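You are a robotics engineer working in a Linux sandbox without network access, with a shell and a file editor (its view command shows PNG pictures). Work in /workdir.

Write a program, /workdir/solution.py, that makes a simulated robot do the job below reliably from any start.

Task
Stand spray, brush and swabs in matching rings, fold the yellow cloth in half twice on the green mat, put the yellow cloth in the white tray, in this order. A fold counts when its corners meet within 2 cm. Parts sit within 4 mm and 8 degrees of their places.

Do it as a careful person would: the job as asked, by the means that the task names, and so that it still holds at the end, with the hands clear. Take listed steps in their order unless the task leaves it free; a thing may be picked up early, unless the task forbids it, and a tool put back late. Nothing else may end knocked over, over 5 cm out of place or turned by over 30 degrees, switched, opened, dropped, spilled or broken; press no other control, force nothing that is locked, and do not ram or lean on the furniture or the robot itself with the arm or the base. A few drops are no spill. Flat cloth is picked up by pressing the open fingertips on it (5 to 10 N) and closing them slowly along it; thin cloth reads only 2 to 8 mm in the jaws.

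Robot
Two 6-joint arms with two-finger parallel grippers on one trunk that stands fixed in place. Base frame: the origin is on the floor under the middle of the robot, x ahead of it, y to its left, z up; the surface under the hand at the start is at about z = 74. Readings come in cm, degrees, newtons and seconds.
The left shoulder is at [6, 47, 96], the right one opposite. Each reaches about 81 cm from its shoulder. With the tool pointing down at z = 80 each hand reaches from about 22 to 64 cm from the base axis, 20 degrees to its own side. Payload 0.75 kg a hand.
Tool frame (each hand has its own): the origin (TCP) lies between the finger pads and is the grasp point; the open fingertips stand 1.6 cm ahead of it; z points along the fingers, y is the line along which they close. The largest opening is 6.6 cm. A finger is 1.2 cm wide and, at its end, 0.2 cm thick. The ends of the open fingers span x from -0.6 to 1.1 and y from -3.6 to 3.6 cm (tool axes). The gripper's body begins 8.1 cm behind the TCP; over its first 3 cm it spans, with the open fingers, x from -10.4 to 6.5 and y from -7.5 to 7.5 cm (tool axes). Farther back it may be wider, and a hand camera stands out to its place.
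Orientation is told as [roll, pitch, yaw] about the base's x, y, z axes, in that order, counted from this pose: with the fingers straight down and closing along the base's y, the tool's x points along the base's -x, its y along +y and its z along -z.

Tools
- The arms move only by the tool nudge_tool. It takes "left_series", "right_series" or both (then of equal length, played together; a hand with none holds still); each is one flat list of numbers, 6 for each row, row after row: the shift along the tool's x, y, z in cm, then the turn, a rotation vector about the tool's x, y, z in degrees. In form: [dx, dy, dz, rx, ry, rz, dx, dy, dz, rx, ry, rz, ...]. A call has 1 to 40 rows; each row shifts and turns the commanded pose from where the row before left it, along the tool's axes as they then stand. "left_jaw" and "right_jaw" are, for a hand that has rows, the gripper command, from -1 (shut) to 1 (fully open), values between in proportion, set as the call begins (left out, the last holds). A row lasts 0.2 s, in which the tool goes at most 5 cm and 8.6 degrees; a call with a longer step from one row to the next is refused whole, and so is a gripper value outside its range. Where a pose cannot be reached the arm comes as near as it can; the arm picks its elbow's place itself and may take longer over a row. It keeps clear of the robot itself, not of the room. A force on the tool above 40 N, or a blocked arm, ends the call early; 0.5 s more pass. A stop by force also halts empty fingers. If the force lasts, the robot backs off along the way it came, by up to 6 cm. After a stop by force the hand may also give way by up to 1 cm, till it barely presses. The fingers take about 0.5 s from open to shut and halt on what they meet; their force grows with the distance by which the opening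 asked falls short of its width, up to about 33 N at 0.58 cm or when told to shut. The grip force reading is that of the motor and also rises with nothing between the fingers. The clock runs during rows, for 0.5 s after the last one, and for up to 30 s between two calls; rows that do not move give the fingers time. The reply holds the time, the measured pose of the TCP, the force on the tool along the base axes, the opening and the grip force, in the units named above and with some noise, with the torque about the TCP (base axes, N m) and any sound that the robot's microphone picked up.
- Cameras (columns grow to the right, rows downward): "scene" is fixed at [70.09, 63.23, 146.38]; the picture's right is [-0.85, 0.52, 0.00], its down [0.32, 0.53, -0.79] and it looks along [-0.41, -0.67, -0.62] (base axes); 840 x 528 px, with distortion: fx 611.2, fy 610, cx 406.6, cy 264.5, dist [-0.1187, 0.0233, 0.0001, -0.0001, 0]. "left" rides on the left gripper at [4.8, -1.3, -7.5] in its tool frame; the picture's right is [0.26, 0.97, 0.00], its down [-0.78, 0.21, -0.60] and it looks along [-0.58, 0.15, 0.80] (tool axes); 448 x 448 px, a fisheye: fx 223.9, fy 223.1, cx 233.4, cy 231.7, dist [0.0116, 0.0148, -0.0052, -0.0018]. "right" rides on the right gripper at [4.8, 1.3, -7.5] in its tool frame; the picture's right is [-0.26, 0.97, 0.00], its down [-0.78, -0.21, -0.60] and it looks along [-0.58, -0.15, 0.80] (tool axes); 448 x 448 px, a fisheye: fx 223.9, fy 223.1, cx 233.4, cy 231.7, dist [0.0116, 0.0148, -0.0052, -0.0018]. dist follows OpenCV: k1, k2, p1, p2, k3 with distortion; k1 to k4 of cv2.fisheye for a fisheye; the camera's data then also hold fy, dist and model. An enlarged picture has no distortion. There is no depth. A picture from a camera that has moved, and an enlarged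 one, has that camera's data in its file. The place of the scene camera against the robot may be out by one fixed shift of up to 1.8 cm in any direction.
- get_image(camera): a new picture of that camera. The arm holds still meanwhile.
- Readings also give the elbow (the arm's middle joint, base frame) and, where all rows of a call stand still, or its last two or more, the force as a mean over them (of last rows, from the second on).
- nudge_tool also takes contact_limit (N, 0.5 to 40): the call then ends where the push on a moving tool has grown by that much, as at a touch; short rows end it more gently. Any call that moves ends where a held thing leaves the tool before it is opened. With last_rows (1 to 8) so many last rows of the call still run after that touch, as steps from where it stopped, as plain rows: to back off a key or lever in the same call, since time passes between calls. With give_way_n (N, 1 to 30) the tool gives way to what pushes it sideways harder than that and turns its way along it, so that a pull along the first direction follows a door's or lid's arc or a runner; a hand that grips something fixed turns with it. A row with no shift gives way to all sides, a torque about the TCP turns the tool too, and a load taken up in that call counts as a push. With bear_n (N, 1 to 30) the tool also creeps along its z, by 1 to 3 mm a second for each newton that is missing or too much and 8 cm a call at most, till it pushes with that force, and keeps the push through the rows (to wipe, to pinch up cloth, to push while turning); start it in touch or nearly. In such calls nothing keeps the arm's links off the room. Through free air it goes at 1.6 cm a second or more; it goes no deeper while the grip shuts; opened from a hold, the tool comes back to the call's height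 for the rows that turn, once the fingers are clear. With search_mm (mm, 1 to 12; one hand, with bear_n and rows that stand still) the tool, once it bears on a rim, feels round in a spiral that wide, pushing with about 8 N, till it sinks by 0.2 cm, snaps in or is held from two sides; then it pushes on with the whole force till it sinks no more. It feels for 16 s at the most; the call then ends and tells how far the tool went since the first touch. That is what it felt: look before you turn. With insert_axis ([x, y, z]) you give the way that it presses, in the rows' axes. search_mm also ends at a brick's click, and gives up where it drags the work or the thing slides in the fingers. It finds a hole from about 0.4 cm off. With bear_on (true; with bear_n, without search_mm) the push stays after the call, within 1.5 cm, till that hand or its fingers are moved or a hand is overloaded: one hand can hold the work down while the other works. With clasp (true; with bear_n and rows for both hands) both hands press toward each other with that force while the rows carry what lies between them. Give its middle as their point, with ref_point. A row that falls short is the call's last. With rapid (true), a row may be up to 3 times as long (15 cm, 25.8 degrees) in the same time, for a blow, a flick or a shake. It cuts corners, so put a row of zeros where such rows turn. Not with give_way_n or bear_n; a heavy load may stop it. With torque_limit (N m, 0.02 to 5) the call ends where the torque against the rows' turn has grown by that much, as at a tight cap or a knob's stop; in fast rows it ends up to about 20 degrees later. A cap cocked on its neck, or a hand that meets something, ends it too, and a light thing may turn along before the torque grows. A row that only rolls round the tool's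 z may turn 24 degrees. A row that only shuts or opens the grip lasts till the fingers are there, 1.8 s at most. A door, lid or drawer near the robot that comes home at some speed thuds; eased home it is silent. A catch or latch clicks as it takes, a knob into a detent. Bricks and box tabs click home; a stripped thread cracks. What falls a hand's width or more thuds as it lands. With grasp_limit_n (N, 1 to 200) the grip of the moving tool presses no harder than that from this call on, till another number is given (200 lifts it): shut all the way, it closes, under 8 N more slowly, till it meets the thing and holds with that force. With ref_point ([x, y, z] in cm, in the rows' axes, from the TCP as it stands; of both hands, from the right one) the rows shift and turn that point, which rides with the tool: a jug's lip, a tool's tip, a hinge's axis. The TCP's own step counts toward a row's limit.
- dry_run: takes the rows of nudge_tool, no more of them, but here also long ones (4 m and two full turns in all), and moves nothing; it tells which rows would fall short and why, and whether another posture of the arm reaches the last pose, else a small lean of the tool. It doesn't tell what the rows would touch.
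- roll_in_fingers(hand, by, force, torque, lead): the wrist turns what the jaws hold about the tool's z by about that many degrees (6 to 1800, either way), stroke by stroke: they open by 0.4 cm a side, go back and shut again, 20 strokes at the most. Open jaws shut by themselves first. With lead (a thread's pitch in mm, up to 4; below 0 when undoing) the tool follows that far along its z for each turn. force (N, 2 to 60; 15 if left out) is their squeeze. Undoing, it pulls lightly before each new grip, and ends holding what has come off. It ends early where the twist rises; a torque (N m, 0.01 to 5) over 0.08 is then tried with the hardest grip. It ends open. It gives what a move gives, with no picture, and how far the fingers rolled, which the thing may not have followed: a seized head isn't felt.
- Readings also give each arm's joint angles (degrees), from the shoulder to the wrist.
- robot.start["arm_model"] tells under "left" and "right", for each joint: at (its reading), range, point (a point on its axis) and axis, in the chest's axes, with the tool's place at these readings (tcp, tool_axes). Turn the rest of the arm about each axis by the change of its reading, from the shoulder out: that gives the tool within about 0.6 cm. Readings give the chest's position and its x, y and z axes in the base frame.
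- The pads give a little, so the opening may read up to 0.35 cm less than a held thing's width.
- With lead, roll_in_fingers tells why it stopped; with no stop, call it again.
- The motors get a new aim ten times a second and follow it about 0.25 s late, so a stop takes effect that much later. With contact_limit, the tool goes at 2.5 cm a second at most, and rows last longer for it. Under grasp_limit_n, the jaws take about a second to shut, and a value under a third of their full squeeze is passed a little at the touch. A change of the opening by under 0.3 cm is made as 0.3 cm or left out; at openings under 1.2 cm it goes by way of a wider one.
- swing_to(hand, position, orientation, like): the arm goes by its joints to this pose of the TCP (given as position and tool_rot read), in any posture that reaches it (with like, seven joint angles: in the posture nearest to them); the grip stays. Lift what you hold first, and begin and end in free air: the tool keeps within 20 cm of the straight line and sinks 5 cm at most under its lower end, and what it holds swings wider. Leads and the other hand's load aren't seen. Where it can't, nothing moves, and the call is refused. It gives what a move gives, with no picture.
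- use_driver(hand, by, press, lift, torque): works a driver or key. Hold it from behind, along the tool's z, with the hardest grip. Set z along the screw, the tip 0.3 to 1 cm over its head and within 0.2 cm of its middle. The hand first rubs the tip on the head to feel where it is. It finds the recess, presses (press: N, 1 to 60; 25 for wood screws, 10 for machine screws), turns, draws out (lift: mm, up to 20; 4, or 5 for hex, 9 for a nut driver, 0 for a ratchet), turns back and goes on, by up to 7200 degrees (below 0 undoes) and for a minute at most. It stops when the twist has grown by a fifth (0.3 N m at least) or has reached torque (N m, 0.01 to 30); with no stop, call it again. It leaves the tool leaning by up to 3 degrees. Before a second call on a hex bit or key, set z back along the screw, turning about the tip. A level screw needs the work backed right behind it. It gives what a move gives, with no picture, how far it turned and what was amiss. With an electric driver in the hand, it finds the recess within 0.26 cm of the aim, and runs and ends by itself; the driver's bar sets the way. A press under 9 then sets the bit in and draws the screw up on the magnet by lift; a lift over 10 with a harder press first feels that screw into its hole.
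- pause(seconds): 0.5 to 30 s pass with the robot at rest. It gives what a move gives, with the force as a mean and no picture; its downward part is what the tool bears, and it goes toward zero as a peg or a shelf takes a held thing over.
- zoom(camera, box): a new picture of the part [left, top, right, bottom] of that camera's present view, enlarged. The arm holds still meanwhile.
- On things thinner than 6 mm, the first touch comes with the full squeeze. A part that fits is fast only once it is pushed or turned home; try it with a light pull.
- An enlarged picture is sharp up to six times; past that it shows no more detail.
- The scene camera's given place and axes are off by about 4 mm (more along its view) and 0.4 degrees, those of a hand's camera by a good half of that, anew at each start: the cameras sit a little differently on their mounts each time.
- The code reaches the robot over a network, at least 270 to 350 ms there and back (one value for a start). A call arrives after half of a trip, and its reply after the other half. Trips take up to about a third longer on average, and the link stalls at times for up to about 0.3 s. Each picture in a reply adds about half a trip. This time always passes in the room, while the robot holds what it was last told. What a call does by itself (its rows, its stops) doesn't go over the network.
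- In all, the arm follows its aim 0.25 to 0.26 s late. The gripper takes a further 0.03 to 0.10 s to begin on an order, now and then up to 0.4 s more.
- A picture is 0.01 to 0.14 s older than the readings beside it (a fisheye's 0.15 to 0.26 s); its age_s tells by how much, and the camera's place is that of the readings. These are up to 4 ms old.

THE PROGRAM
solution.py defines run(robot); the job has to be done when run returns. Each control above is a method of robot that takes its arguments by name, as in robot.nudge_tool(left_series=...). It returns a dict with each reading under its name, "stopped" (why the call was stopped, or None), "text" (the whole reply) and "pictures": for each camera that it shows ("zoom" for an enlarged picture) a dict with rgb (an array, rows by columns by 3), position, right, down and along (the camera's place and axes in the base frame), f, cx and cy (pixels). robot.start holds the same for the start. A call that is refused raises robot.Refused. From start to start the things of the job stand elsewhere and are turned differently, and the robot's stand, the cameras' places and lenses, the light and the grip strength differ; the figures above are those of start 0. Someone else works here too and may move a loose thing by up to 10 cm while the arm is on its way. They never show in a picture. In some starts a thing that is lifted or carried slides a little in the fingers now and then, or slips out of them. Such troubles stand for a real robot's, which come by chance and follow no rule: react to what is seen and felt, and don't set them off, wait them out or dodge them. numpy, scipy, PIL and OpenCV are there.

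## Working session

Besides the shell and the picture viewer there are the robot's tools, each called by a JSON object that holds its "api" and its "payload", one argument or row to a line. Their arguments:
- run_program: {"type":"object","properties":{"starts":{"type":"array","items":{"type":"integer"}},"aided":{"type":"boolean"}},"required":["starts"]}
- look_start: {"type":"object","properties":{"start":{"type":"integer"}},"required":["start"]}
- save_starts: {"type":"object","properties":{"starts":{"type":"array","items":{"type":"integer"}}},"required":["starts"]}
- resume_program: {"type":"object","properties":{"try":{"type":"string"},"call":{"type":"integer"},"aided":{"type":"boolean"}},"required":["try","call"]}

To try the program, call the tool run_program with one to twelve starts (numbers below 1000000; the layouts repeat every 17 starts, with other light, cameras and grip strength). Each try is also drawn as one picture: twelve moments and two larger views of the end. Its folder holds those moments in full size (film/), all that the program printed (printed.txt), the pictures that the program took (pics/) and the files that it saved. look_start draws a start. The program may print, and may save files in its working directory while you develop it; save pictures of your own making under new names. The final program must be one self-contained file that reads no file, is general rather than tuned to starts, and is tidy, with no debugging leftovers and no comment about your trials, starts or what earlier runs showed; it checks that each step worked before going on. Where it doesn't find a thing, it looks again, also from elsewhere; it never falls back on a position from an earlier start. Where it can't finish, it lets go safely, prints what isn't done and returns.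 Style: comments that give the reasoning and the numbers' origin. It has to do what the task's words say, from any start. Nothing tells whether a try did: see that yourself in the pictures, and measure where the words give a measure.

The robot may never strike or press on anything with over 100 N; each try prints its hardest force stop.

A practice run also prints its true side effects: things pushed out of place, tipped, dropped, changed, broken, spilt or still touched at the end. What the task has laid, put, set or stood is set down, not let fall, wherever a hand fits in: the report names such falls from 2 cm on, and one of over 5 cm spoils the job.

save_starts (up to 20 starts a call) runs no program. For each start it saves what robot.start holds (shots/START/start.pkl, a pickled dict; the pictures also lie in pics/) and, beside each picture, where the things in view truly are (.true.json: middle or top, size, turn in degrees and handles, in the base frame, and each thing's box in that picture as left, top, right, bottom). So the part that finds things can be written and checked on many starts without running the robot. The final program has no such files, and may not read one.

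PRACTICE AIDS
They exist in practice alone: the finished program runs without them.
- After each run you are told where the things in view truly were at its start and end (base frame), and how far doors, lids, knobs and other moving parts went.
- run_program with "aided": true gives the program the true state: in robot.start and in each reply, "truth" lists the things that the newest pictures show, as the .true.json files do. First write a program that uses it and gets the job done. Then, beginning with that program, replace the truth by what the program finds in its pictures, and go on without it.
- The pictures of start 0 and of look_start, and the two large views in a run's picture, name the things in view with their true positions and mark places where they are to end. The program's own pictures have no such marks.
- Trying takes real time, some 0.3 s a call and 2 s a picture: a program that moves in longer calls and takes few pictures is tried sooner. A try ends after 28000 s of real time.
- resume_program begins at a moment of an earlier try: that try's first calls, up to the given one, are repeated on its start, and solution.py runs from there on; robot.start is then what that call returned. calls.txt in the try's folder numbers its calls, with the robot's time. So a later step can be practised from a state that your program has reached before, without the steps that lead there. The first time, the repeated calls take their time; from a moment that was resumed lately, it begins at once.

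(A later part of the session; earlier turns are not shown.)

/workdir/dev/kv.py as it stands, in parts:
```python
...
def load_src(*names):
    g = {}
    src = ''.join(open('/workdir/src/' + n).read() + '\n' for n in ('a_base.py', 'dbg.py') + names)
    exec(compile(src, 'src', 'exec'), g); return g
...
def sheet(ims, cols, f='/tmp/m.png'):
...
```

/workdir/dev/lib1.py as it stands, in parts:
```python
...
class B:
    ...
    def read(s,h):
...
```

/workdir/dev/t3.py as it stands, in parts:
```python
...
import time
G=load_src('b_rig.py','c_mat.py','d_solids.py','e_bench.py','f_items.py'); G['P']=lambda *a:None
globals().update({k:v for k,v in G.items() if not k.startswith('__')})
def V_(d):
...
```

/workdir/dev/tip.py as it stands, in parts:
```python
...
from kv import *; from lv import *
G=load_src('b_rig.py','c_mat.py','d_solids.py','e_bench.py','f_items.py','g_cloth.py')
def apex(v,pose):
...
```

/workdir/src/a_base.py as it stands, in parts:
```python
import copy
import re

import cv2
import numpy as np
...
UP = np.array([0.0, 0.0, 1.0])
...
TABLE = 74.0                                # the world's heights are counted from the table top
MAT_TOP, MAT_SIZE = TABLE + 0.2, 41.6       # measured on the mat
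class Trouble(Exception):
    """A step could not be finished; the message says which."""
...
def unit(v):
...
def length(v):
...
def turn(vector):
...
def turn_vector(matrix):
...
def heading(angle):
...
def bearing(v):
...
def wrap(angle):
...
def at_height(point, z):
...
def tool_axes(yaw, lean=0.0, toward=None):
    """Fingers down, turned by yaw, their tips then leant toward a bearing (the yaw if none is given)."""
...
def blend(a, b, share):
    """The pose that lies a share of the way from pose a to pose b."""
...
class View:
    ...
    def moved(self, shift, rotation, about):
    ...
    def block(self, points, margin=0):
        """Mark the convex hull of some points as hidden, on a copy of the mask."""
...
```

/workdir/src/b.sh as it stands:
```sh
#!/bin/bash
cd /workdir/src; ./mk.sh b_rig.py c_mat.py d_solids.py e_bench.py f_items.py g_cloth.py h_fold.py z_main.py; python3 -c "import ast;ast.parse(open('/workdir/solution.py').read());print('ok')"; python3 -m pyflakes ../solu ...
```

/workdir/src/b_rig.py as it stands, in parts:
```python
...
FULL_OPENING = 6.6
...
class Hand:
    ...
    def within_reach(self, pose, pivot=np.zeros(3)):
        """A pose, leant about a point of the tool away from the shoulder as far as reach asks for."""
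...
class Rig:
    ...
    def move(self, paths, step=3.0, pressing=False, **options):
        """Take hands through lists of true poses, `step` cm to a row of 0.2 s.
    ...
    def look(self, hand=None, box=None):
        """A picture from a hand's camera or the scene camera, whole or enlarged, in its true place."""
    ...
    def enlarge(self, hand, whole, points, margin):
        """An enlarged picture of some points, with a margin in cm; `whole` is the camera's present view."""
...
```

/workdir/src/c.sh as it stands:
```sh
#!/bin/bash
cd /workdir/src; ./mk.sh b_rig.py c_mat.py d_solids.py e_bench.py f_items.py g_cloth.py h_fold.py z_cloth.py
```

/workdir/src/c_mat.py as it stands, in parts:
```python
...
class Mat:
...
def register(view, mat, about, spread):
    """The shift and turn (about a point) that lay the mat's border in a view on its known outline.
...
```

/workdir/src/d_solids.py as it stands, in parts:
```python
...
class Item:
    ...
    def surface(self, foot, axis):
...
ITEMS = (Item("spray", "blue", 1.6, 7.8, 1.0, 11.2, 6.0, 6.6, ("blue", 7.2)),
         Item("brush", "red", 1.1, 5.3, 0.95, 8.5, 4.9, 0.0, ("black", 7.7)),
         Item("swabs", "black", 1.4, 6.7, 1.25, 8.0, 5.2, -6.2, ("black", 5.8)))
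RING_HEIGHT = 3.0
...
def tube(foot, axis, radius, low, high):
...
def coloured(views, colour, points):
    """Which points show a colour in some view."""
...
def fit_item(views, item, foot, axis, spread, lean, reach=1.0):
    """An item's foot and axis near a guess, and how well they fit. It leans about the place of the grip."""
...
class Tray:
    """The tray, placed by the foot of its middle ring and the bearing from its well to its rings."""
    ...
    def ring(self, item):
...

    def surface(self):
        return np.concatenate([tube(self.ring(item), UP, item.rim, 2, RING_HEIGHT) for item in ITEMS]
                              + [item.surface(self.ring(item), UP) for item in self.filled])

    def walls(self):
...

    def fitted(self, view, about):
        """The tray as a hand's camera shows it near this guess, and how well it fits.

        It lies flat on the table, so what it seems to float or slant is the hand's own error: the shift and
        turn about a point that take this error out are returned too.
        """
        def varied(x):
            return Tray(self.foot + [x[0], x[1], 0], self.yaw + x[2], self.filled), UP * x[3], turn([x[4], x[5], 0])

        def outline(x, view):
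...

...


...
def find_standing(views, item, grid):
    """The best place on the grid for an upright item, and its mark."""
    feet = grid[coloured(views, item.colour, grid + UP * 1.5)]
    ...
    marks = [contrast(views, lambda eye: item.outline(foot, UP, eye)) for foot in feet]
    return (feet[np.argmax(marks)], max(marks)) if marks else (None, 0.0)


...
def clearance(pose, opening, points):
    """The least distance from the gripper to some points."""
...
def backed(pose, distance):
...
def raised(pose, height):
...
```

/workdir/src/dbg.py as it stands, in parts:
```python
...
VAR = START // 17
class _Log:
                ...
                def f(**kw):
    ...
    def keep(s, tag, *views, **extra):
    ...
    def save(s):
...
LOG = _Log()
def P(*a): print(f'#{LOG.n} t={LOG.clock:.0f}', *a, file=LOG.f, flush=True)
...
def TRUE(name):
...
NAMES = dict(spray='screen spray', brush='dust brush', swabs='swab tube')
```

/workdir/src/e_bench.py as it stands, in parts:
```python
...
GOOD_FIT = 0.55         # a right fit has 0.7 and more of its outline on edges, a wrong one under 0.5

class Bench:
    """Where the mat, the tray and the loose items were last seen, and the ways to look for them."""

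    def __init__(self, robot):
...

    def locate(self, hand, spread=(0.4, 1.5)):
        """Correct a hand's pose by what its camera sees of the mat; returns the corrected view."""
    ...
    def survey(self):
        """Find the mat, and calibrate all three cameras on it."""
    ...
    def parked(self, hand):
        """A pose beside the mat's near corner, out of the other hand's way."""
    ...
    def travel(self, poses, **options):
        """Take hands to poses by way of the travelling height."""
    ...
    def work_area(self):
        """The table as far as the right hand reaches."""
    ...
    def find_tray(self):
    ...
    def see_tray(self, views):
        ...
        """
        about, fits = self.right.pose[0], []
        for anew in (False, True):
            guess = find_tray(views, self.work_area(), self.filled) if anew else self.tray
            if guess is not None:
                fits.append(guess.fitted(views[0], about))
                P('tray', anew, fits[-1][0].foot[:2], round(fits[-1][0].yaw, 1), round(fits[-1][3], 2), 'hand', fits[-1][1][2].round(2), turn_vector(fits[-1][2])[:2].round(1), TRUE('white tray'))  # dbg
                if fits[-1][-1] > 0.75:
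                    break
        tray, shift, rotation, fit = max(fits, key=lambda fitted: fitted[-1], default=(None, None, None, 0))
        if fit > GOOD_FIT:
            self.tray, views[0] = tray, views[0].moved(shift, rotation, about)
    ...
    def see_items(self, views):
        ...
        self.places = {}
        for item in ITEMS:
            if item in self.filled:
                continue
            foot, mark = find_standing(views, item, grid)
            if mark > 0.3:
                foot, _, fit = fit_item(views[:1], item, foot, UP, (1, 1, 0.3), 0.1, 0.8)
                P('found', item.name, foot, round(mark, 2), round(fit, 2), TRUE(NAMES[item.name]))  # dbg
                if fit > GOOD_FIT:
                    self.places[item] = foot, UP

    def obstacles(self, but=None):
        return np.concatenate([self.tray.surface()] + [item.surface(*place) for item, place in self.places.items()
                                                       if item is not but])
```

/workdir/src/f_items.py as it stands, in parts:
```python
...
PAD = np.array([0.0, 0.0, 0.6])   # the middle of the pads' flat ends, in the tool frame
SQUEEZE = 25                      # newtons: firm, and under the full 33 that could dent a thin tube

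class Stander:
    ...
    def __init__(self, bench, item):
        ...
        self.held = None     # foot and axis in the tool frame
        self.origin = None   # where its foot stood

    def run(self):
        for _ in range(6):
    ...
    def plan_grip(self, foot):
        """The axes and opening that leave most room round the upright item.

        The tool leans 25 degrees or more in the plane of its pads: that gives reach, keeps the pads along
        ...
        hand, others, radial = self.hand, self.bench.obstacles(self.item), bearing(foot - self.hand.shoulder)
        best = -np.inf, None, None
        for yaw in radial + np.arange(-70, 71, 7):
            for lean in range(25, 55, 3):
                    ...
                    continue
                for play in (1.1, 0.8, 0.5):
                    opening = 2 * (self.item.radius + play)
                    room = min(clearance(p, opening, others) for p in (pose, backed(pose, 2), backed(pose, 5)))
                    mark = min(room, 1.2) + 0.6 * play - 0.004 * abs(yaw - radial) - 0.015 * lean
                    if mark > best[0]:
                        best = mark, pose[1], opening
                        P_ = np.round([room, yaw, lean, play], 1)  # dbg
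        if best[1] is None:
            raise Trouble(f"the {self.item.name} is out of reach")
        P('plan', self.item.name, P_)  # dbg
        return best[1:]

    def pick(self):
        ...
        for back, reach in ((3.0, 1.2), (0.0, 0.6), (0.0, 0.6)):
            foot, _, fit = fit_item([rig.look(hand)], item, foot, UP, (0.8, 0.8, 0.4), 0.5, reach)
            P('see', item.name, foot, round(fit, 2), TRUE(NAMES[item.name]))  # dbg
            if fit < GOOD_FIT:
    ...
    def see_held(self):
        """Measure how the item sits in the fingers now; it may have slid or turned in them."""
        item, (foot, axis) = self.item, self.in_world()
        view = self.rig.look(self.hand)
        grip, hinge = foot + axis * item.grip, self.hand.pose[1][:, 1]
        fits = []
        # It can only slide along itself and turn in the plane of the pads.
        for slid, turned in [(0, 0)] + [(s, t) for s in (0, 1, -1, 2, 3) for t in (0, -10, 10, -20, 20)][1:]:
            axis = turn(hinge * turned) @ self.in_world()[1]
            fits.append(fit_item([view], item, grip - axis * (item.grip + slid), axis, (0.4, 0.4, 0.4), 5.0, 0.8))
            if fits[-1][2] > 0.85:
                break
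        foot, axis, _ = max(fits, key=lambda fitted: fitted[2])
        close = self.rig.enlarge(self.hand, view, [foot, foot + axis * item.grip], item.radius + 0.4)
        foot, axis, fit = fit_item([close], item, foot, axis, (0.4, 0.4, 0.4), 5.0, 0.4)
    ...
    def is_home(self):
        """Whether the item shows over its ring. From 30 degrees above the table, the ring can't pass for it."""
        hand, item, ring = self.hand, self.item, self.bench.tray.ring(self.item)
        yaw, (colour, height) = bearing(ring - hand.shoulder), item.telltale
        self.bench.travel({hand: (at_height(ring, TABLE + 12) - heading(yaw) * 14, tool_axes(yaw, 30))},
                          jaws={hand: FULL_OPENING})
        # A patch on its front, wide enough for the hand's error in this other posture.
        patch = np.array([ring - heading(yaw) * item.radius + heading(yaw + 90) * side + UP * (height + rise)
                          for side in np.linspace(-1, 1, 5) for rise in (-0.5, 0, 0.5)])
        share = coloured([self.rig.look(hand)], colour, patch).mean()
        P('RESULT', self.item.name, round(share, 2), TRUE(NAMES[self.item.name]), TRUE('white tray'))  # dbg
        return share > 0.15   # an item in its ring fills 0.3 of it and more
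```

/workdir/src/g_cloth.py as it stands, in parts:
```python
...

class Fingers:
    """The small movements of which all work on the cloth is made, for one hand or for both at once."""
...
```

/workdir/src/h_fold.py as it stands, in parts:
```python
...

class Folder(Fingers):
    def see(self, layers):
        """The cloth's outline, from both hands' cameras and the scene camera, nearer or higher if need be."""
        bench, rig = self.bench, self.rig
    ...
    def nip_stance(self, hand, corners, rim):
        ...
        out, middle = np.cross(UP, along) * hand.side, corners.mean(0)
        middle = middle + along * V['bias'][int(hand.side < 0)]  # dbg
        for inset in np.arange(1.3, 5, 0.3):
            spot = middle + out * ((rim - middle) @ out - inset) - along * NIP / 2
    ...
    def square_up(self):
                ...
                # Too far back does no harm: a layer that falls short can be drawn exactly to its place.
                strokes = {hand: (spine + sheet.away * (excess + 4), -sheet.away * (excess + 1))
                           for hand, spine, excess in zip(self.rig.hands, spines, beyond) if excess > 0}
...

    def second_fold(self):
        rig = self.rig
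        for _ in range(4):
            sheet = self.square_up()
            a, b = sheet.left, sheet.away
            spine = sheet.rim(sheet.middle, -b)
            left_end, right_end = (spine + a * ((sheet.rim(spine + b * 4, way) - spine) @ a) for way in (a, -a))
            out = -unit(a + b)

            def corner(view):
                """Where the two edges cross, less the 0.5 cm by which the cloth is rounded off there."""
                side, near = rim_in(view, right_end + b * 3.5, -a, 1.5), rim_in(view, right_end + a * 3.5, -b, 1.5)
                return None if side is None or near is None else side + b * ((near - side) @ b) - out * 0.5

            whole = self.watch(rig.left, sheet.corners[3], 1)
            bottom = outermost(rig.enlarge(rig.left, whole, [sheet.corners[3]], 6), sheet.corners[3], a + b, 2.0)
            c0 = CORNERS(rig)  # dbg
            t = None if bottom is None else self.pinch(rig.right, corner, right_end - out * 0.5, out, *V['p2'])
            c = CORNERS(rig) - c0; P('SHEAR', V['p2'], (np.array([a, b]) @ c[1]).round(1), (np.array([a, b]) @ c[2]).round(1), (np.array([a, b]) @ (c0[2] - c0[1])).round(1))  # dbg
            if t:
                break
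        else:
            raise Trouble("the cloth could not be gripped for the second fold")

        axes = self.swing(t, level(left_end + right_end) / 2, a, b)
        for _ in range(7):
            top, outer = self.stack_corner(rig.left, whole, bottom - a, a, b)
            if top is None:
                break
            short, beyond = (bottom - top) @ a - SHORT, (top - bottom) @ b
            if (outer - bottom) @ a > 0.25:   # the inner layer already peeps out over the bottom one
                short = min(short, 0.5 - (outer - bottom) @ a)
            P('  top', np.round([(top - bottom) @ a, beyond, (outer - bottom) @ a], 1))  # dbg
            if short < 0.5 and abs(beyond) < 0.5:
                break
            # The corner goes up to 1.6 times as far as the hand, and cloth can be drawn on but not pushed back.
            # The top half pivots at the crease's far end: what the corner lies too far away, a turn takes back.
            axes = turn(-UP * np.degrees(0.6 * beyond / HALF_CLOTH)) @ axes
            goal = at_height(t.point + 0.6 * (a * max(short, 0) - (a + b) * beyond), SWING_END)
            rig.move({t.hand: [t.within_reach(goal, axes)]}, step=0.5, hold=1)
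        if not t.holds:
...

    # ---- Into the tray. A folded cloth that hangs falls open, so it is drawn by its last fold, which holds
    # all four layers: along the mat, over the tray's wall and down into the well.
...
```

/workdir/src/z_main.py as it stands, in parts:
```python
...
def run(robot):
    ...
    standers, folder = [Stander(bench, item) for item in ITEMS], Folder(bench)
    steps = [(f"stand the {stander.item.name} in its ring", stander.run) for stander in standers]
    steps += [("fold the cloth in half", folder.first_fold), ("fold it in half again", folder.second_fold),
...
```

```bash
cd /workdir; cat > dev/t4.py <<'E'
exec(open('/workdir/dev/t3.py').read().split('for name,n')[0])
LOG.drawing=True
for name,n,f0,a,b,p,filled in cases:
    if (name,n) not in (('100005',9),('100005',219),('100005',20),('100010',175),('100010',178),('100010',181)): continue
    a,b=V_(a),V_(b); filled=[ITEMS[k] for k in filled]; about=p['pose'][0]
    my={2:-2,5:-2,15:-2,4:3}.get(int(name)%17,8)
    mat=Mat(np.array([47.3,my,0]),0)
    s,r,c=register(a,mat,about,(0.4,1.5))
    if c>=60: a=a.moved(s,r,about)
    tr,s,r,fit=Tray(np.array([51.9,my-33.2,74.4]),0,filled).fitted(a,about); print(name,n,c,fit,tr.foot,tr.yaw,s,turn_vector(r))
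sheet([cv2.resize(m,None,fx=1.3,fy=1.3) for m in LOG.ims],3)
E
python3 dev/t4.py
```

```text
100005 9 74 0.35340314136125656 [ 52.24 -25.28  74.4 ] -1.2819504046908818 [0.   0.   0.45] [-0.43 -0.37  0.  ]
100005 20 210 0.6225961538461539 [ 52.38 -24.89  74.4 ] -0.07124764655003471 [-0.   -0.   -0.45] [ 0.37 -1.04  0.  ]
100005 219 56 0.3194444444444444 [ 51.72 -24.79  74.4 ] -0.12384252620570328 [-0.   -0.   -0.71] [1.81 0.6  0.  ]
100010 175 62 0.3784722222222222 [ 51.7  -25.16  74.4 ] 0.9684612722007622 [-0.   -0.   -0.68] [-0.16 -0.64  0.  ]
100010 178 117 0.7096774193548387 [ 51.68 -25.44  74.4 ] -0.04612773941709765 [0.   0.   0.26] [-1.03  0.8   0.  ]
100010 181 61 0.6157205240174672 [ 51.71 -25.34  74.4 ] 0.11105098626393772 [0.   0.   0.13] [-0.47  0.14  0.  ]
```

View /tmp/m.png

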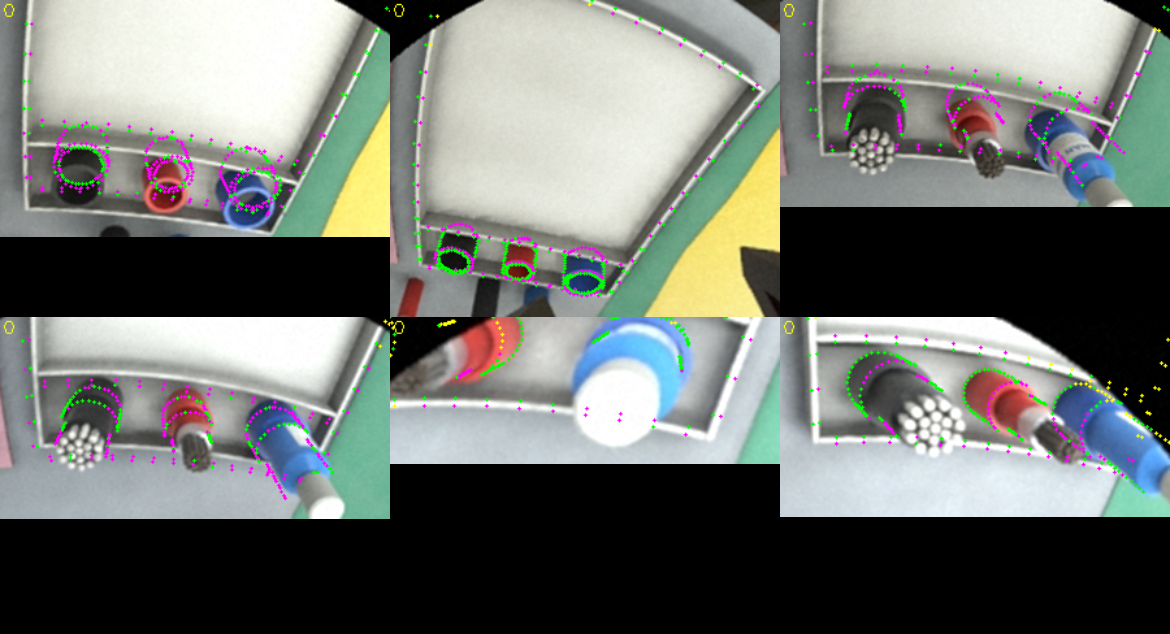

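```bash
cd /workdir; for d in 048_start100005 043_start376 044_start541; do grep -E "(see|held|ENTER) swabs|HOME|gripped" runs/$d/out.txt | tail -8 | cut -c1-190; echo; done
```

```text
#85 t=126 see swabs [ 59.77 -27.9   74.35] 1.0 None
#87 t=128 see swabs [ 59.73 -27.91  74.42] 1.0 None
#88 t=130 gripped r [ 59.71 -28.07  80.13] [ -0.4 -25.   61.4] gap 2.66 lag [0.15 0.1  0.12] F [-5.5, -1.6, 1.2]
#91 t=134 held swabs 1 0.95 change [ 0.06 -0.13 -0.26] [-0.16  1.23  0.09] None
#97 t=141 ENTER swabs [0. 0.] [0.31 0.07 2.75] [-0.1, -2.8, 6.5]
#100 t=143 held swabs 21 0.78 change [1.18 0.05 1.77] [-3.84 -1.32  1.98] None
#106 t=151 ENTER swabs [0. 0.] [-0.06 -0.02  2.29] [-0.4, 0.6, 1.0]
#108 t=155 HOME [0.51 0.16 0.67] [-0.7, -1.3, 10.6]

#95 t=139 held swabs 1 0.92 change [ 0.   -0.    0.03] [ 0.35  0.12 -0.16] ([51.9, -41.8, 84.7], 0)
#102 t=146 held swabs 1 0.95 change [-0.01 -0.02 -0.05] [-0.55 -0.09  0.25] ([51.9, -41.7, 84.5], 1)
#108 t=155 ENTER swabs [0.   0.17] [0.36 0.3  2.89] [-2.8, -0.4, 12.1]
#111 t=157 held swabs 1 0.97 change [-0.01  0.01  0.01] [ 0.33  0.16 -0.15] ([52.0, -41.3, 84.0], 1)
#117 t=164 ENTER swabs [-0.   -0.17] [ 0.09 -0.06  2.83] [-0.5, -0.6, 8.4]
#120 t=167 held swabs 16 0.9 change [ 1.12 -0.07  1.89] [-1.64  0.79  0.77] ([51.8, -41.3, 84.1], 3)
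#126 t=175 ENTER swabs [0.12 0.12] [0.11 0.3  2.27] [1.0, -0.3, 2.4]
#128 t=178 HOME [ 0.12  0.06 -0.08] [0.5, 0.5, 1.5]

#53 t=79 HOME [0.25 0.06 0.39] [-5.4, -3.3, 10.9]
#63 t=96 see swabs [ 59.54 -28.02  73.87] 1.0 ([58.9, -28.6, 78.0], 0)
#65 t=98 see swabs [ 59.42 -28.22  74.08] 1.0 ([58.9, -28.6, 78.0], 0)
#67 t=100 see swabs [ 59.37 -28.25  74.16] 1.0 ([58.9, -28.6, 78.0], 0)
#68 t=103 gripped r [ 59.39 -28.36  79.83] [ -0.1 -25.1  46.6] gap 2.66 lag [0.1  0.12 0.06] F [-5.0, -1.1, 1.7]
#71 t=106 held swabs 20 0.87 change [0.94 0.12 1.67] [ 1.74 -0.21 -0.78] ([51.4, -31.7, 84.2], 1)
#77 t=114 ENTER swabs [0. 0.] [ 0.18 -0.03  2.47] [0.5, -0.1, 2.0]
#79 t=117 HOME [ 0.18 -0.02 -0.09] [1.1, 0.5, 3.0]
```

```bash
cd /workdir/src; python3 - <<'E'
import re
def sub(f, a, b):
    s=open(f).read(); assert s.count(a)==1, (f, a, s.count(a)); open(f,'w').write(s.replace(a,b))
sub('d_solids.py','''    def fitted(self, view, about):
        """The tray as a hand's camera shows it near this guess, and how well it fits.
''','''    def fitted(self, view, about, tilt):
        """The tray as a hand's camera shows it near this guess, and how well it fits.
''')
sub('d_solids.py','''        turn about a point that take this error out are returned too.
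''','''        turn about a point that take this error out are returned too. `tilt` is the first guess of that turn.
''')
sub('d_solids.py','''            return Tray(self.foot + [x[0], x[1], 0], self.yaw + x[2], self.filled), UP * x[3], turn([x[4], x[5], 0])
''','''            tray = Tray(self.foot + [x[0], x[1], 0], self.yaw + x[2], self.filled)
            return tray, UP * x[3], turn([*(tilt + x[4:]), 0])
''')
sub('e_bench.py','''        about, fits = self.right.pose[0], []
        for anew in (False, True):
            guess = find_tray(views, self.work_area(), self.filled) if anew else self.tray
            if guess is not None:
                fits.append(guess.fitted(views[0], about))
                P('tray', anew, fits[-1][0].foot[:2], round(fits[-1][0].yaw, 1), round(fits[-1][3], 2), 'hand', fits[-1][1][2].round(2), turn_vector(fits[-1][2])[:2].round(1), TRUE('white tray'))  # dbg
                if fits[-1][-1] > 0.75:
                    break
        tray, shift, rotation, fit = max(fits, key=lambda fitted: fitted[-1], default=(None, None, None, 0))
''','''        def guesses():
            yield self.tray
            yield find_tray(views, self.work_area(), self.filled)

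        about, fits = self.right.pose[0], []
        for guess, tilt in ((guess, tilt) for guess in guesses() if guess for tilt in TILTS):
            fits.append(guess.fitted(views[0], about, tilt))
            if fits[-1][-1] > 0.72:
                break
        tray, shift, rotation, fit = max(fits, key=lambda fitted: fitted[-1], default=(None, None, None, 0))
        if tray: P('tray', len(fits), tray.foot[:2], round(tray.yaw, 1), round(fit, 2), 'hand', shift[2].round(2), turn_vector(rotation)[:2].round(1), TRUE('white tray'))  # dbg
''')
sub('e_bench.py','''

class Bench:''','''# From one posture to the next a hand's error changes by up to 5 degrees, and a fit finds its way over 2.
TILTS = sorted((np.array([x, y]) for x in (0, 3, -3) for y in (0, 2.5, -2.5, 5, -5)), key=length)


class Bench:''')
sub('e_bench.py','''        for item in ITEMS:
            if item in self.filled:
                continue
            foot, mark = find_standing(views, item, grid)
            if mark > 0.3:
                foot, _, fit = fit_item(views[:1], item, foot, UP, (1, 1, 0.3), 0.1, 0.8)
                P('found', item.name, foot, round(mark, 2), round(fit, 2), TRUE(NAMES[item.name]))  # dbg
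                if fit > GOOD_FIT:
                    self.places[item] = foot, UP
''','''        # Both views together leave the least doubt, but the two cameras may disagree by more than a thing's radius.
        for some in (views, views[:1]):
            for item in ITEMS:
                foot = None if item in self.filled or item in self.places else find_standing(some, item, grid)
                if foot is not None:
                    foot, _, fit = fit_item(views[:1], item, foot, UP, (1, 1, 0.3), 0.1, 0.8)
                    P('found', item.name, foot, len(some), round(fit, 2), TRUE(NAMES[item.name]))  # dbg
                    if fit > GOOD_FIT:
                        self.places[item] = foot, UP
''')
sub('d_solids.py','''    """The best place on the grid for an upright item, and its mark."""''','''    """The best place on the grid for an upright item; None if nothing there looks like it."""''')
sub('d_solids.py','''    return (feet[np.argmax(marks)], max(marks)) if marks else (None, 0.0)''','''    return feet[np.argmax(marks)] if marks and max(marks) > 0.3 else None''')
sub('e_bench.py','''    def obstacles(self, but=None):
        return np.concatenate([self.tray.surface()] + [item.surface(*place) for item, place in self.places.items()
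                                                       if item is not but])
''','''    def solids(self, but=None):
        """Points on the rings and on the items, a list for each."""
        return self.tray.solids() + [item.surface(*place) for item, place in self.places.items() if item is not but]

    def obstacles(self, but=None):
        return np.concatenate(self.solids(but))
''')
sub('d_solids.py','''    def surface(self):
        return np.concatenate([tube(self.ring(item), UP, item.rim, 2, RING_HEIGHT) for item in ITEMS]
                              + [item.surface(self.ring(item), UP) for item in self.filled])
''','''    def solids(self):
        return ([tube(self.ring(item), UP, item.rim, 2, RING_HEIGHT) for item in ITEMS]
                + [item.surface(self.ring(item), UP) for item in self.filled])
''')
# items
sub('f_items.py','''SQUEEZE = 25 ''','''CAMERA = np.array([4.8, 1.3, -7.5])   # the right hand's, in the tool frame
SQUEEZE = 25 ''')
sub('f_items.py','''        self.origin = None   # where its foot stood
''','''        self.origin = None   # where its foot stood
        self.tried = []      # the yaws of earlier grips
''')
sub('f_items.py','''        """The axes and opening that leave most room round the upright item.
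''','''        """The axes and opening that leave most room round the upright item, and a free view of it.
''')
sub('f_items.py','''                for play in (1.1, 0.8, 0.5):
                    opening = 2 * (self.item.radius + play)
                    room = min(clearance(p, opening, others) for p in (pose, backed(pose, 2), backed(pose, 5)))
                    mark = min(room, 1.2) + 0.6 * play - 0.004 * abs(yaw - radial) - 0.015 * lean
                    if mark > best[0]:
                        best = mark, pose[1], opening
                        P_ = np.round([room, yaw, lean, play], 1)  # dbg
        if best[1] is None:
            raise Trouble(f"the {self.item.name} is out of reach")
        P('plan', self.item.name, P_)  # dbg
        return best[1:]
''','''                sight = near.query(np.linspace(pose[0] + pose[1] @ CAMERA, foot, 20))[0].min()
                repeats = sum(abs(yaw - earlier) < 15 for earlier in self.tried)
                liking = 0.4 * min(sight, 1.5) - 0.5 * repeats - 0.004 * abs(yaw - radial) - 0.015 * lean
                for play in (1.1, 0.8, 0.5):
                    opening = 2 * (self.item.radius + play)
                    room = min(clearance(p, opening, others) for p in (pose, backed(pose, 2), backed(pose, 5)))
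                    mark = liking + min(room, 1.2) + 3 * min(room - 0.7, 0) + 0.6 * play   # the hand is 0.5 cm unsure
                    if mark > best[0]:
                        best = mark, yaw, pose[1], opening
                        P_ = np.round([room, yaw, lean, play, sight], 1)  # dbg
        if len(best) == 1:
            raise Trouble(f"the {self.item.name} is out of reach")
        P('plan', self.item.name, P_)  # dbg
        self.tried.append(best[1])
        return best[2:]
''')
sub('f_items.py','''        best = -np.inf, None, None
''','''        best, near = (-np.inf,), cKDTree(others)
''')
sub('f_items.py','''            foot, _, fit = fit_item([rig.look(hand)], item, foot, UP, (0.8, 0.8, 0.4), 0.5, reach)
''','''            view = rig.look(hand)
            for solid in self.bench.solids(item):
                if length((solid.mean(0) - view.eye)[:2]) < length((foot - view.eye)[:2]):   # it stands in front
                    view.block(solid, margin=0.02 * view.f[0])
            foot, _, fit = fit_item([view], item, foot, UP, (0.8, 0.8, 0.4), 0.5, reach)
''')
sub('f_items.py','''        item, (foot, axis) = self.item, self.in_world()
        view = self.rig.look(self.hand)
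        grip, hinge = foot + axis * item.grip, self.hand.pose[1][:, 1]
        fits = []
        # It can only slide along itself and turn in the plane of the pads.
        for slid, turned in [(0, 0)] + [(s, t) for s in (0, 1, -1, 2, 3) for t in (0, -10, 10, -20, 20)][1:]:
            axis = turn(hinge * turned) @ self.in_world()[1]
            fits.append(fit_item([view], item, grip - axis * (item.grip + slid), axis, (0.4, 0.4, 0.4), 5.0, 0.8))
            if fits[-1][2] > 0.85:
                break
        foot, axis, _ = max(fits, key=lambda fitted: fitted[2])
''','''        def fitted(slid, turned):
            """It can only slide along itself and turn in the plane of the pads."""
            foot, axis = self.in_world()
            grip, axis = foot + axis * item.grip, turn(self.hand.pose[1][:, 1] * turned) @ axis
            return fit_item([view], item, grip - axis * (item.grip + slid), axis, (0.4, 0.4, 0.4), 5.0, 0.8)

        item, view = self.item, self.rig.look(self.hand)
        fits = [fitted(0, 0)]
        if fits[0][2] < 0.85:
            # Its ring has its colour, and can hide its foot or pass for it. From higher up the two show apart.
            self.rig.move({self.hand: [raised(self.hand.pose, max(TABLE + 12 - self.in_world()[0][2], 0))]}, hold=2)
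            view, fits = self.rig.look(self.hand), []
            view.block(tube(self.bench.tray.ring(item), UP, item.rim + 0.4, 0, RING_HEIGHT))
            for slid, turned in product((0, 1, -1, 2, 3), (0, -10, 10, -20, 20)):
                fits.append(fitted(slid, turned))
                if fits[-1][2] > 0.85:
                    break
            P('RAISED', len(fits))  # dbg
        foot, axis, _ = max(fits, key=lambda fit: fit[2])
''')
sub('a_base.py','import re\n','import re\nfrom itertools import product\n')
sub('f_items.py','''        hand, item, ring = self.hand, self.item, self.bench.tray.ring(self.item)
        yaw, (colour, height) = bearing(ring - hand.shoulder), item.telltale
        self.bench.travel({hand: (at_height(ring, TABLE + 12) - heading(yaw) * 14, tool_axes(yaw, 30))},
                          jaws={hand: FULL_OPENING})
        # A patch on its front, wide enough for the hand's error in this other posture.
        patch = np.array([ring - heading(yaw) * item.radius + heading(yaw + 90) * side + UP * (height + rise)
                          for side in np.linspace(-1, 1, 5) for rise in (-0.5, 0, 0.5)])
        share = coloured([self.rig.look(hand)], colour, patch).mean()
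''','''        bench, hand, item = self.bench, self.hand, self.item
        ring, (colour, height) = bench.tray.ring(item), item.telltale
        yaw = bearing(ring - hand.shoulder)
        bench.travel({hand: (at_height(ring, TABLE + 12) - heading(yaw) * 14, tool_axes(yaw, 30))},
                     jaws={hand: FULL_OPENING})
        views = [bench.locate(hand)]
        bench.see_tray(views)
        # A patch on its front, wide enough for what is left of the hand's error.
        front = bench.tray.ring(item) - heading(yaw) * item.radius + UP * height
        patch = np.array([front + heading(yaw + 90) * side + UP * rise
                          for side in np.linspace(-1, 1, 5) for rise in (-0.5, 0, 0.5)])
        share = coloured(views, colour, patch).mean()
''')
sub('g_cloth.py',"class Fingers:","class Fingers:")
sub('h_fold.py','''        middle = middle + along * V['bias'][int(hand.side < 0)]  # dbg
''','''        # The ridge rises in the right place from 0.35 cm on the near side to 0.7 cm on the far side (measured).
        middle = middle + along * 0.15
        middle = middle + along * V['bias'][int(hand.side < 0)]  # dbg
''')
sub('z_main.py','''f"stand the {stander.item.name} in its ring"''','''f"stand the {stander.item.name} in the {stander.item.colour} ring"''')
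E
sed -n '/def nip_stance/,/return t/p' h_fold.py
```

```text
    def nip_stance(self, hand, corners, rim):
        """The stance across the middle of a side edge, as near to that edge as the things in the tray allow."""
        along = unit(corners[1] - corners[0])
        out, middle = np.cross(UP, along) * hand.side, corners.mean(0)
        # The ridge rises in the right place from 0.35 cm on the near side to 0.7 cm on the far side (measured).
        middle = middle + along * 0.15
        middle = middle + along * V['bias'][int(hand.side < 0)]  # dbg
        for inset in np.arange(1.3, 5, 0.3):
            spot = middle + out * ((rim - middle) @ out - inset) - along * NIP / 2
            t = Touch(hand, at_height(spot, MAT_TOP + LAYER), along, -90 * hand.side)
            room = clearance(t.pose(t.middle(NIP), t.axes), NIP, self.bench.obstacles())
            if room > 1.3:
                break
        P('  stance', hand.name, round(inset, 1), round(room, 1), t.lean)  # dbg
        return t
```

```bash
cd /workdir; python3 - <<'E'
import glob,re
n=0;bad=[]
for r in ('045','046','047','048','050','056','057'):
  for f in sorted(glob.glob(f'runs/{r}_*/out.txt')):
    T=open(f).read().split('GRIPPED')[0].split('EVEN')[0]
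    a=len(re.findall(r' TOP ',T)); b=len(re.findall(r'  top ',T))
    if a: n+=1
    if a and a!=b+1: bad.append((f[5:-8],a,b))
print(n,bad)
E
grep -E "TOP|  top|EVEN" runs/057_start1383/out.txt runs/057_start1329/out.txt runs/057_start1491/out.txt -h | cut -c1-130
```

```text
57 [('046_start544', 4, 4), ('046_start563', 8, 8), ('046_start582', 4, 4), ('046_start601', 5, 5), ('046_start620', 5, 5), ('046_start639', 4, 4), ('046_start696', 4, 4), ('046_start698', 4, 4), ('046_start717', 8, 8), ('046_start736', 4, 4), ('057_start1491', 2, 0)]
#80 t=134 TOP a [ 0.2 -2.5 -2. ] b [0.  2.2 0.3] z [0.3 1. ] max 3.5 c0 [45.7 22.1 74.3]
#80 t=134   top [-2.6  0.4  0. ]
#83 t=137 TOP a [ 0.2 -1.5 -1.1] b [0.  2.  0.1] z [0.2 0.9] max 2.6 c0 [45.7 22.1 74.3]
#83 t=137   top [-1.5  0.1  0.1]
#86 t=140 TOP a [ 0.2 -1.2 -0.7] b [ 0.  2. -0.] z [0.2 0.9] max 2.4 c0 [45.7 22.1 74.3]
#86 t=140   top [-1.2  0.   0.1]
#94 t=152 TOP a [ 0.2 -1.2 -0.7] b [0.  2.  0.2] z [0.3 0.5] max 2.4 c0 [45.7 22.1 74.3]
#94 t=152 EVEN [ 1.2 -0.2]
#128 t=212 TOP a [ 0.3 -1.  -0.5] b [ 0.   1.8 -0.1] z [0.1 0.5] max 2.2 c0 [ 46.  -17.   74.5]
#128 t=212 EVEN [1. 0.]
#78 t=144 TOP a [ 0.5 -1.8 -1.2] b [0.  2.3 0.1] z [0.3 1.3] max 3.3 c0 [45.5 22.2 74.3]
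#78 t=144   top [-2.1  0.2  0. ]
#81 t=147 TOP a [ 0.5 -0.5  0. ] b [ 0.   1.9 -0.3] z [0.7 1.8] max 2.5 c0 [45.5 22.2 74.3]
#81 t=147   top [-0.9 -0.2 -0. ]
#89 t=160 TOP a [ 0.5 -0.2  0.4] b [ 0.   1.8 -0.3] z [0.1 0.6] max 2.2 c0 [45.5 22.2 74.3]
#89 t=160 EVEN [-0.5  2. ]
#100 t=179 TOP a [ 0.4 -0.5 -0.1] b [0.3 2.3 0.6] z [0.1 0.5] max 2.3 c0 [45.5 22.2 74.3]
#100 t=179 EVEN [-0.1  1.5]
#133 t=239 TOP a [ 0.3 -0.6 -0.4] b [0.2 2.6 0.9] z [0.1 0.5] max 2.7 c0 [ 45.2 -17.2  74.5]
#133 t=239 EVEN [-0.   1.5]
#118 t=188 TOP a [ 0.1 -3.8 -5.3] b [0.5 1.8 2.8] z [3.7 1. ] max 6.1 c0 [43.9 22.8 74.3]
#126 t=200 TOP a [ 0.1 -1.6 -5.1] b [0.5 1.9 2.7] z [0.1 0. ] max 5.8 c0 [43.9 22.8 74.3]
#126 t=200 EVEN [ 5.1 -2.3]
#137 t=220 TOP a [ 2.   2.3 -0.6] b [-0.9 -0.7  0.7] z [0.1 0.5] max 3.2 c0 [43.9 22.8 74.3]
#137 t=220 EVEN [ 3.1 -1.4]
#148 t=238 TOP a [2.3 3.  1.3] b [-1.  -1.2 -0.6] z [0.1 0.5] max 3.2 c0 [43.9 22.8 74.3]
#148 t=238 EVEN [ 1.7 -0.6]
#180 t=295 TOP a [ 1.9  2.8 -0.5] b [-0.8 -0.6  0. ] z [0.1 0.6] max 3.4 c0 [ 46.7 -17.9  74.5]
#180 t=295 EVEN [ 3.1 -0.6]
#191 t=313 TOP a [2.3 2.6 1.2] b [-0.9 -0.7 -0.5] z [0.  1.1] max 2.7 c0 [ 46.8 -17.7  74.5]
#191 t=313 EVEN [ 1.4 -0. ]
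```

```bash
cd /workdir/src; cp h_fold.py ../dev/h_fold_058.py; python3 - <<'E'
s=open('h_fold.py').read()
i=s.index('    def second_fold(self):'); j=s.index('    # ---- Into the tray.')
new='''    def second_fold(self):
        rig = self.rig
        for tries_left in range(5, -1, -1):
            sheet = self.square_up()
            a, b = sheet.left, sheet.away
            spine = sheet.rim(sheet.middle, -b)
            left_end, right_end = (spine + a * ((sheet.rim(spine + b * 4, way) - spine) @ a) for way in (a, -a))
            hinge, out = level(left_end + right_end) / 2, -unit(a + b)

            def corner(view):
                """Where the two edges cross, less the 0.5 cm by which the cloth is rounded off there."""
                side, near = rim_in(view, right_end + b * 3.5, -a, 2.5), rim_in(view, right_end + a * 3.5, -b, 2.5)
                return None if side is None or near is None else side + b * ((near - side) @ b) - out * 0.5

            whole = self.watch(rig.left, sheet.corners[3], 1)
            bottom = outermost(rig.enlarge(rig.left, whole, [sheet.corners[3]], 6), sheet.corners[3], a + b, 2.0)
            c0 = CORNERS(rig)  # dbg
            t = None if bottom is None else self.pinch(rig.right, corner, right_end - out * 0.5, out, *V['p2'])
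            c = CORNERS(rig) - c0; P('SHEAR', V['p2'], (np.array([a, b]) @ c[1]).round(1), (np.array([a, b]) @ c[2]).round(1), (np.array([a, b]) @ (c0[2] - c0[1])).round(1))  # dbg
            if t is None:
                continue
            grip = level(t.spot)
            # The swing stops 3 degrees early: cloth can be drawn on to its place, but not pushed back.
            axes = self.swing(t, grip, hinge, a, b, t.rolled(0, 1), 3)
            apart = self.steer(t, axes, whole, bottom, a, b)
            P('APART', round(apart, 1))  # dbg
            # If the pinch has taken more of one layer than of the other, no steering brings their corners
            # together. The half is then turned back by the mirror image of the swing, for a new pinch.
            done = apart < MEET - 0.3 or tries_left < 2 or not t.holds
            if V.get('undo') and tries_left == 5: done = False  # dbg
            if not done:
                self.swing(t, grip + a * 2 * ((hinge - grip) @ a), hinge, -a, b, axes, -2)
            self.shift([t], UP * (MAT_TOP + 1.8 - t.point[2]), 0.5)
            self.let_go([t])
            if done:
                self.bench.travel({rig.right: self.bench.parked(rig.right)}, step=4.0)
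                return self.even_up(rig.left, bottom, a, b)
            STACK(rig, 'UNDONE', a)  # dbg
        raise Trouble("the cloth could not be gripped for the second fold")

    def swing(self, t, grip, hinge, a, b, upright, last):
        """Turn a gripped corner over, and swing it round a hinge toward a, till the crease is at the last angle.

        `upright` are the hand's axes once the corner is turned over. Returns its axes at the end.
        """
        sense, start = np.cross(b, a), (t.point, t.hand.pose[1])
        high = MAT_TOP + 2.3   # the tips keep the pinched corner over the cloth

        def image(angle):
            """The grip mirrored in a crease at an angle to the middle line, with slack at first and a pull at last."""
            normal = turn(-sense * angle) @ a
            return grip + normal * (2 * (hinge - grip) @ normal + np.interp(angle, [0, 45], [0.8, -1.0]))

        def over(t, x):
            point, axes = blend(start, (image(45) + UP * high, upright), (1 - np.cos(np.pi * x)) / 2)
            return point + UP * 6 * np.sin(np.pi * x), axes

        def swung(t, angle):
            height = high + (SWING_END - high) * smooth_step((20 - angle) / 14)
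            return image(angle) + UP * height, turn(sense * (90 - 2 * angle)) @ upright

        self.follow([t], over, np.linspace(0.05, 1, 20))
        self.follow([t], swung, np.linspace(43, last, 20))
        return swung(t, last)[1]

    def steer(self, t, axes, whole, bottom, a, b):
        """Draw the held half on, watched by the left camera. Returns how far apart the four corners then lie."""
        for steps_left in range(6, -1, -1):
            corners = self.stack_corners(self.rig.left, whole, bottom - a, a, b)
            if corners is None:
                return np.inf
            top, leftmost, farthest = corners
            # Where the inner layer peeps out beyond the bottom one, the two top corners share the miss.
            skew = (farthest - top) @ b if (farthest - bottom) @ b > 0.25 else 0
            short, beyond = (bottom - top) @ a - SHORT + skew / 2, (top - bottom) @ b + skew / 2
            if (leftmost - bottom) @ a > 0.25:
                short = min(short, 0.5 - (leftmost - bottom) @ a)
            P('  top', np.round([(top - bottom) @ a, (top - bottom) @ b, (leftmost - bottom) @ a, skew], 1))  # dbg
            if (short < 0.5 and abs(beyond) < 0.5) or not steps_left:
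                return spread([*corners, bottom])
            # The corner goes up to 1.6 times as far as the hand, and cloth can be drawn on but not pushed back.
            # The top half pivots at the crease's far end: what the corner lies too far away, a turn takes back.
            axes = turn(-UP * np.degrees(0.6 * beyond / HALF_CLOTH)) @ axes
            goal = at_height(t.point + 0.6 * (a * max(short, 0) - (a + b) * beyond), SWING_END)
            self.rig.move({t.hand: [t.within_reach(goal, axes)]}, step=0.5, hold=1)

    def stack_corners(self, hand, whole, guess, a, b):
        """Of the twice folded cloth's corners, the top one and those farthest out along a and b; or None."""
        close = self.rig.enlarge(hand, whole, [guess], 6.5)
        top = top_corner(close, guess, a, b)
        LOG.keep('top', close, bottom=guess + a); LOG.image(close.rgb, 'top'); STACK(self.rig, 'TOP', a)  # dbg
        outer = [None] if top is None else [outermost(close, top + way * 1.5, way + (a + b), 4.0) for way in (a, b)]
        return None if any(corner is None for corner in outer) else (top, *outer)

    def even_up(self, hand, corner, a, b):
        """Check that the four corners meet, and draw the top one out if it falls short of the others."""
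        apart = np.inf
        for attempt in range(4):
            whole = self.watch(hand, corner + (a + b) * (attempt if apart == np.inf else 0), 1)
            corners = self.stack_corners(hand, whole, corner - a, a, b)
            if corners is None:
                continue
            top, outer = corners[0], max(corners[1:], key=lambda other: length(other - corners[0]))
            before, apart = apart, spread(corners)
            P('EVEN', np.round([(outer - top) @ a, (outer - top) @ b, apart], 1))  # dbg
            # Once the crease has no slack left, a stroke takes the lower layers along, and does no good.
            if apart < MEET - 0.2 or apart > before - 0.4 or attempt == 3:
                break
            self.drag({hand: (top - (a + b) * 3, unit(outer - top) * (apart - 1))}, corner[2] + 2 * LAYER)
        if apart > MEET + 0.2:
            raise Trouble("the four corners of the cloth were not seen to meet")

'''
s=s[:i]+new+s[j:]
s=s.replace('''

class Folder(Fingers):''','''

def spread(corners):
    """How far apart some corners lie at most. The first is found by its shadow, which begins 0.15 cm within it."""
    top, *others = map(level, corners)
    return max([length(other - top) - 0.15 for other in others] + [length(p - q) for p in others for q in others])


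class Folder(Fingers):''')
a='''strokes = {hand: (spine + sheet.away * (excess + 4), -sheet.away * (excess + 1))'''
assert a in s
s=s.replace(a,a.replace('excess + 4','excess + 2.5'))
open('h_fold.py','w').write(s)
E
cat > x_undo.py <<'E'
V = dict(bias=np.zeros(2), p2=((1.8, 2, 35, 4), (2.9, 2, 30, 5))[VAR % 2])
def run(robot):
    robot = LOG.wrap(robot)
    bench = Bench(robot); f = Folder(bench); rig = bench.rig
    try:
        bench.survey()
        bench.find_tray()
        def once():
            del f.square_up; return f.see(2)[0]
        f.square_up = once
        f.second_fold()
    except Trouble as trouble:
        P('Trouble', trouble)
    except Exception:
        import traceback; P('Error', traceback.format_exc()[-900:].replace('\n', ' '))
    LOG.save()
E
./mk.sh b_rig.py c_mat.py d_solids.py e_bench.py f_items.py g_cloth.py h_fold.py x_undo.py
```

```text
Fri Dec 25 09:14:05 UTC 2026
```

{"api": "resume_program", "payload": {
  "try": "057_start1383",
  "call": 58,
  "aided": true
}}

```text
start 1383: the program ran to its end; ended at 172 s after 46 calls; force stops 0; side effects: none; picture: runs/059_start1383/film.png
truly, at the start (base frame, cm): screen spray middle [61.7, -24.2, 79.6], turned 8.0 degrees; dust brush middle [62.6, -29.8, 78.2], turned 40.0 degrees; swab tube middle [70.8, -25.1, 78.0], turned -26.0 degrees; yellow cloth middle [49.1, 4.6, 74.3], its own corners [[30.7, 19.5, 74.3], [34.2, -12.6, 74.3], [66.4, -9.7, 74.3], [62.9, 22.4, 74.3]], 100% lying open; green mat top [47.3, 8.0, 74.2], turned 90.0 degrees; white tray top [39.1, -25.0, 74.4], turned 90.0 degrees; white tray middle [41.8, -25.0, 75.7], turned -90.0 degrees; battery cell middle [38.8, -43.0, 75.5], turned 90.0 degrees; battery cell middle [34.8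, -43.0, 75.5], turned -90.0 degrees; battery cell middle [42.8, -43.0, 75.5], turned 90.0 degrees; battery cell middle [46.8, -43.0, 75.5], turned -90.0 degrees; cell rest middle [44.8, -43.0, 74.5], turned -90.0 degrees; battery cell middle [50.8, -43.0, 75.5], turned -90.0 degrees; battery cell middle [54.8, -43.0, 75.5], turned 90.0 degrees; lower battery shell middle [44.8, -64.0, 74.6], turned -90.0 degrees; upper battery shell middle [56.3, -64.0, 74.7], turned -90.0 degrees
truly, at the end (base frame, cm): screen spray middle [61.7, -24.2, 79.6], turned 8.0 degrees; dust brush middle [62.6, -29.8, 78.2], turned 40.0 degrees; swab tube middle [70.8, -25.1, 78.0], turned -26.0 degrees; yellow cloth middle [38.3, 14.0, 74.7], its own corners [[45.7, 22.1, 74.3], [45.6, 21.2, 74.8], [45.7, 22.3, 74.7], [45.6, 22.3, 74.5]], 27% lying open; green mat top [47.3, 8.0, 74.2], turned 90.0 degrees; white tray top [39.1, -25.0, 74.4], turned 90.0 degrees; white tray middle [41.8, -25.0, 75.7], turned -90.0 degrees; battery cell middle [34.8, -43.0, 75.5], turned -90.0 degrees; battery cell middle [38.8, -43.0, 75.5], turned 90.0 degrees; battery cell middle [42.8, -43.0, 75.5], turned 90.0 degrees; port board middle [48.8, 58.8, 75.6], turned -90.0 degrees; loudspeaker middle [54.7, 58.8, 75.7], turned -90.0 degrees; cell rest middle [44.8, -43.0, 74.5], turned -90.0 degrees; battery cell middle [46.8, -43.0, 75.5], turned -90.0 degrees; battery cell middle [50.8, -43.0, 75.5], turned -90.0 degrees; vibration motor middle [54.7, 62.8, 75.7], turned -90.0 degrees
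```

```bash
cd /workdir; grep -E "TOP|  top|EVEN|APART|UNDONE|lips|DRAG1|PINCH|SHEAR|Trou|Err" runs/059_start1383/out.txt | cut -c1-130
```

```text
#30 t=142 PINCHED -24 0.27 d 3.2
#31 t=142 SHEAR (2.9, 2, 30, 5) [ 0.  -0.1] [0. 0.] [0.4 0.7]
#35 t=154 TOP a [ 0.2 -0.9 -1.9] b [-0.1  0.6  0.3] z [0.9 0.8] max 2.2 c0 [45.7 22.1 74.3]
#35 t=154   top [-2.4  0.5  0.   0. ]
#38 t=157 TOP a [ 0.2  0.1 -1. ] b [-0.1  0.  -0.1] z [0.8 0.7] max 1.3 c0 [45.7 22.1 74.3]
#38 t=157   top [-1.4 -0.   0.1  0. ]
#38 t=157 APART 1.3
#46 t=169 TOP a [ 0.2  0.2 -0.9] b [-0.1  0.  -0.1] z [0.4 0.5] max 1.1 c0 [45.7 22.1 74.3]
#46 t=169 EVEN [ 1.3 -0.1  1.2]
```

```bash
cd /workdir/src; sed -i '1s/V = dict(/V = dict(undo=True, /' x_undo.py; ./mk.sh b_rig.py c_mat.py d_solids.py e_bench.py f_items.py g_cloth.py h_fold.py x_undo.py
```

```text
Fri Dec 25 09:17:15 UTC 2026
```

{"api": "resume_program", "payload": {
  "try": "057_start1383",
  "call": 58,
  "aided": true
}}

```text
start 1383: the program ran to its end; ended at 418 s after 220 calls; force stops 1, the hardest at 44 N; side effects: none; picture: runs/060_start1383/film.png
truly, at the start (base frame, cm): screen spray middle [61.7, -24.2, 79.6], turned 8.0 degrees; dust brush middle [62.6, -29.8, 78.2], turned 40.0 degrees; swab tube middle [70.8, -25.1, 78.0], turned -26.0 degrees; yellow cloth middle [49.1, 4.6, 74.3], its own corners [[30.7, 19.5, 74.3], [34.2, -12.6, 74.3], [66.4, -9.7, 74.3], [62.9, 22.4, 74.3]], 100% lying open; green mat top [47.3, 8.0, 74.2], turned 90.0 degrees; white tray top [39.1, -25.0, 74.4], turned 90.0 degrees; white tray middle [41.8, -25.0, 75.7], turned -90.0 degrees; battery cell middle [38.8, -43.0, 75.5], turned 90.0 degrees; battery cell middle [34.8, -43.0, 75.5], turned -90.0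 degrees; battery cell middle [42.8, -43.0, 75.5], turned 90.0 degrees; battery cell middle [46.8, -43.0, 75.5], turned -90.0 degrees; cell rest middle [44.8, -43.0, 74.5], turned -90.0 degrees; battery cell middle [50.8, -43.0, 75.5], turned -90.0 degrees; battery cell middle [54.8, -43.0, 75.5], turned 90.0 degrees; lower battery shell middle [44.8, -64.0, 74.6], turned -90.0 degrees; upper battery shell middle [56.3, -64.0, 74.7], turned -90.0 degrees
truly, at the end (base frame, cm): screen spray middle [61.7, -24.2, 79.6], turned 8.0 degrees; dust brush middle [62.6, -29.8, 78.2], turned 40.0 degrees; swab tube middle [70.8, -25.1, 78.0], turned -26.0 degrees; yellow cloth middle [34.1, 0.5, 74.5], its own corners [[45.2, 14.5, 74.3], [38.4, -12.9, 74.3], [39.2, -14.3, 75.7], [44.9, 14.2, 74.5]], 49% lying open; green mat top [47.3, 8.0, 74.2], turned 90.0 degrees; white tray top [40.0, -24.8, 74.4], turned 88.0 degrees; white tray middle [42.7, -24.9, 75.7], turned -92.0 degrees; battery cell middle [42.8, -43.0, 75.5], turned 90.0 degrees; battery cell middle [46.8, -43.0, 75.5], turned -90.0 degrees; battery cell middle [38.8, -43.0, 75.5], turned 90.0 degrees; cell rest middle [44.8, -43.0, 74.5], turned -90.0 degrees; battery cell middle [50.8, -43.0, 75.5], turned -90.0 degrees; battery cell middle [34.8, -43.0, 75.5], turned -90.0 degrees; battery cell middle [54.8, -43.0, 75.5], turned 90.0 degrees; port board middle [48.8, 58.8, 75.6], turned -90.0 degrees; loudspeaker middle [54.7, 58.8, 75.7], turned -90.0 degrees
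```

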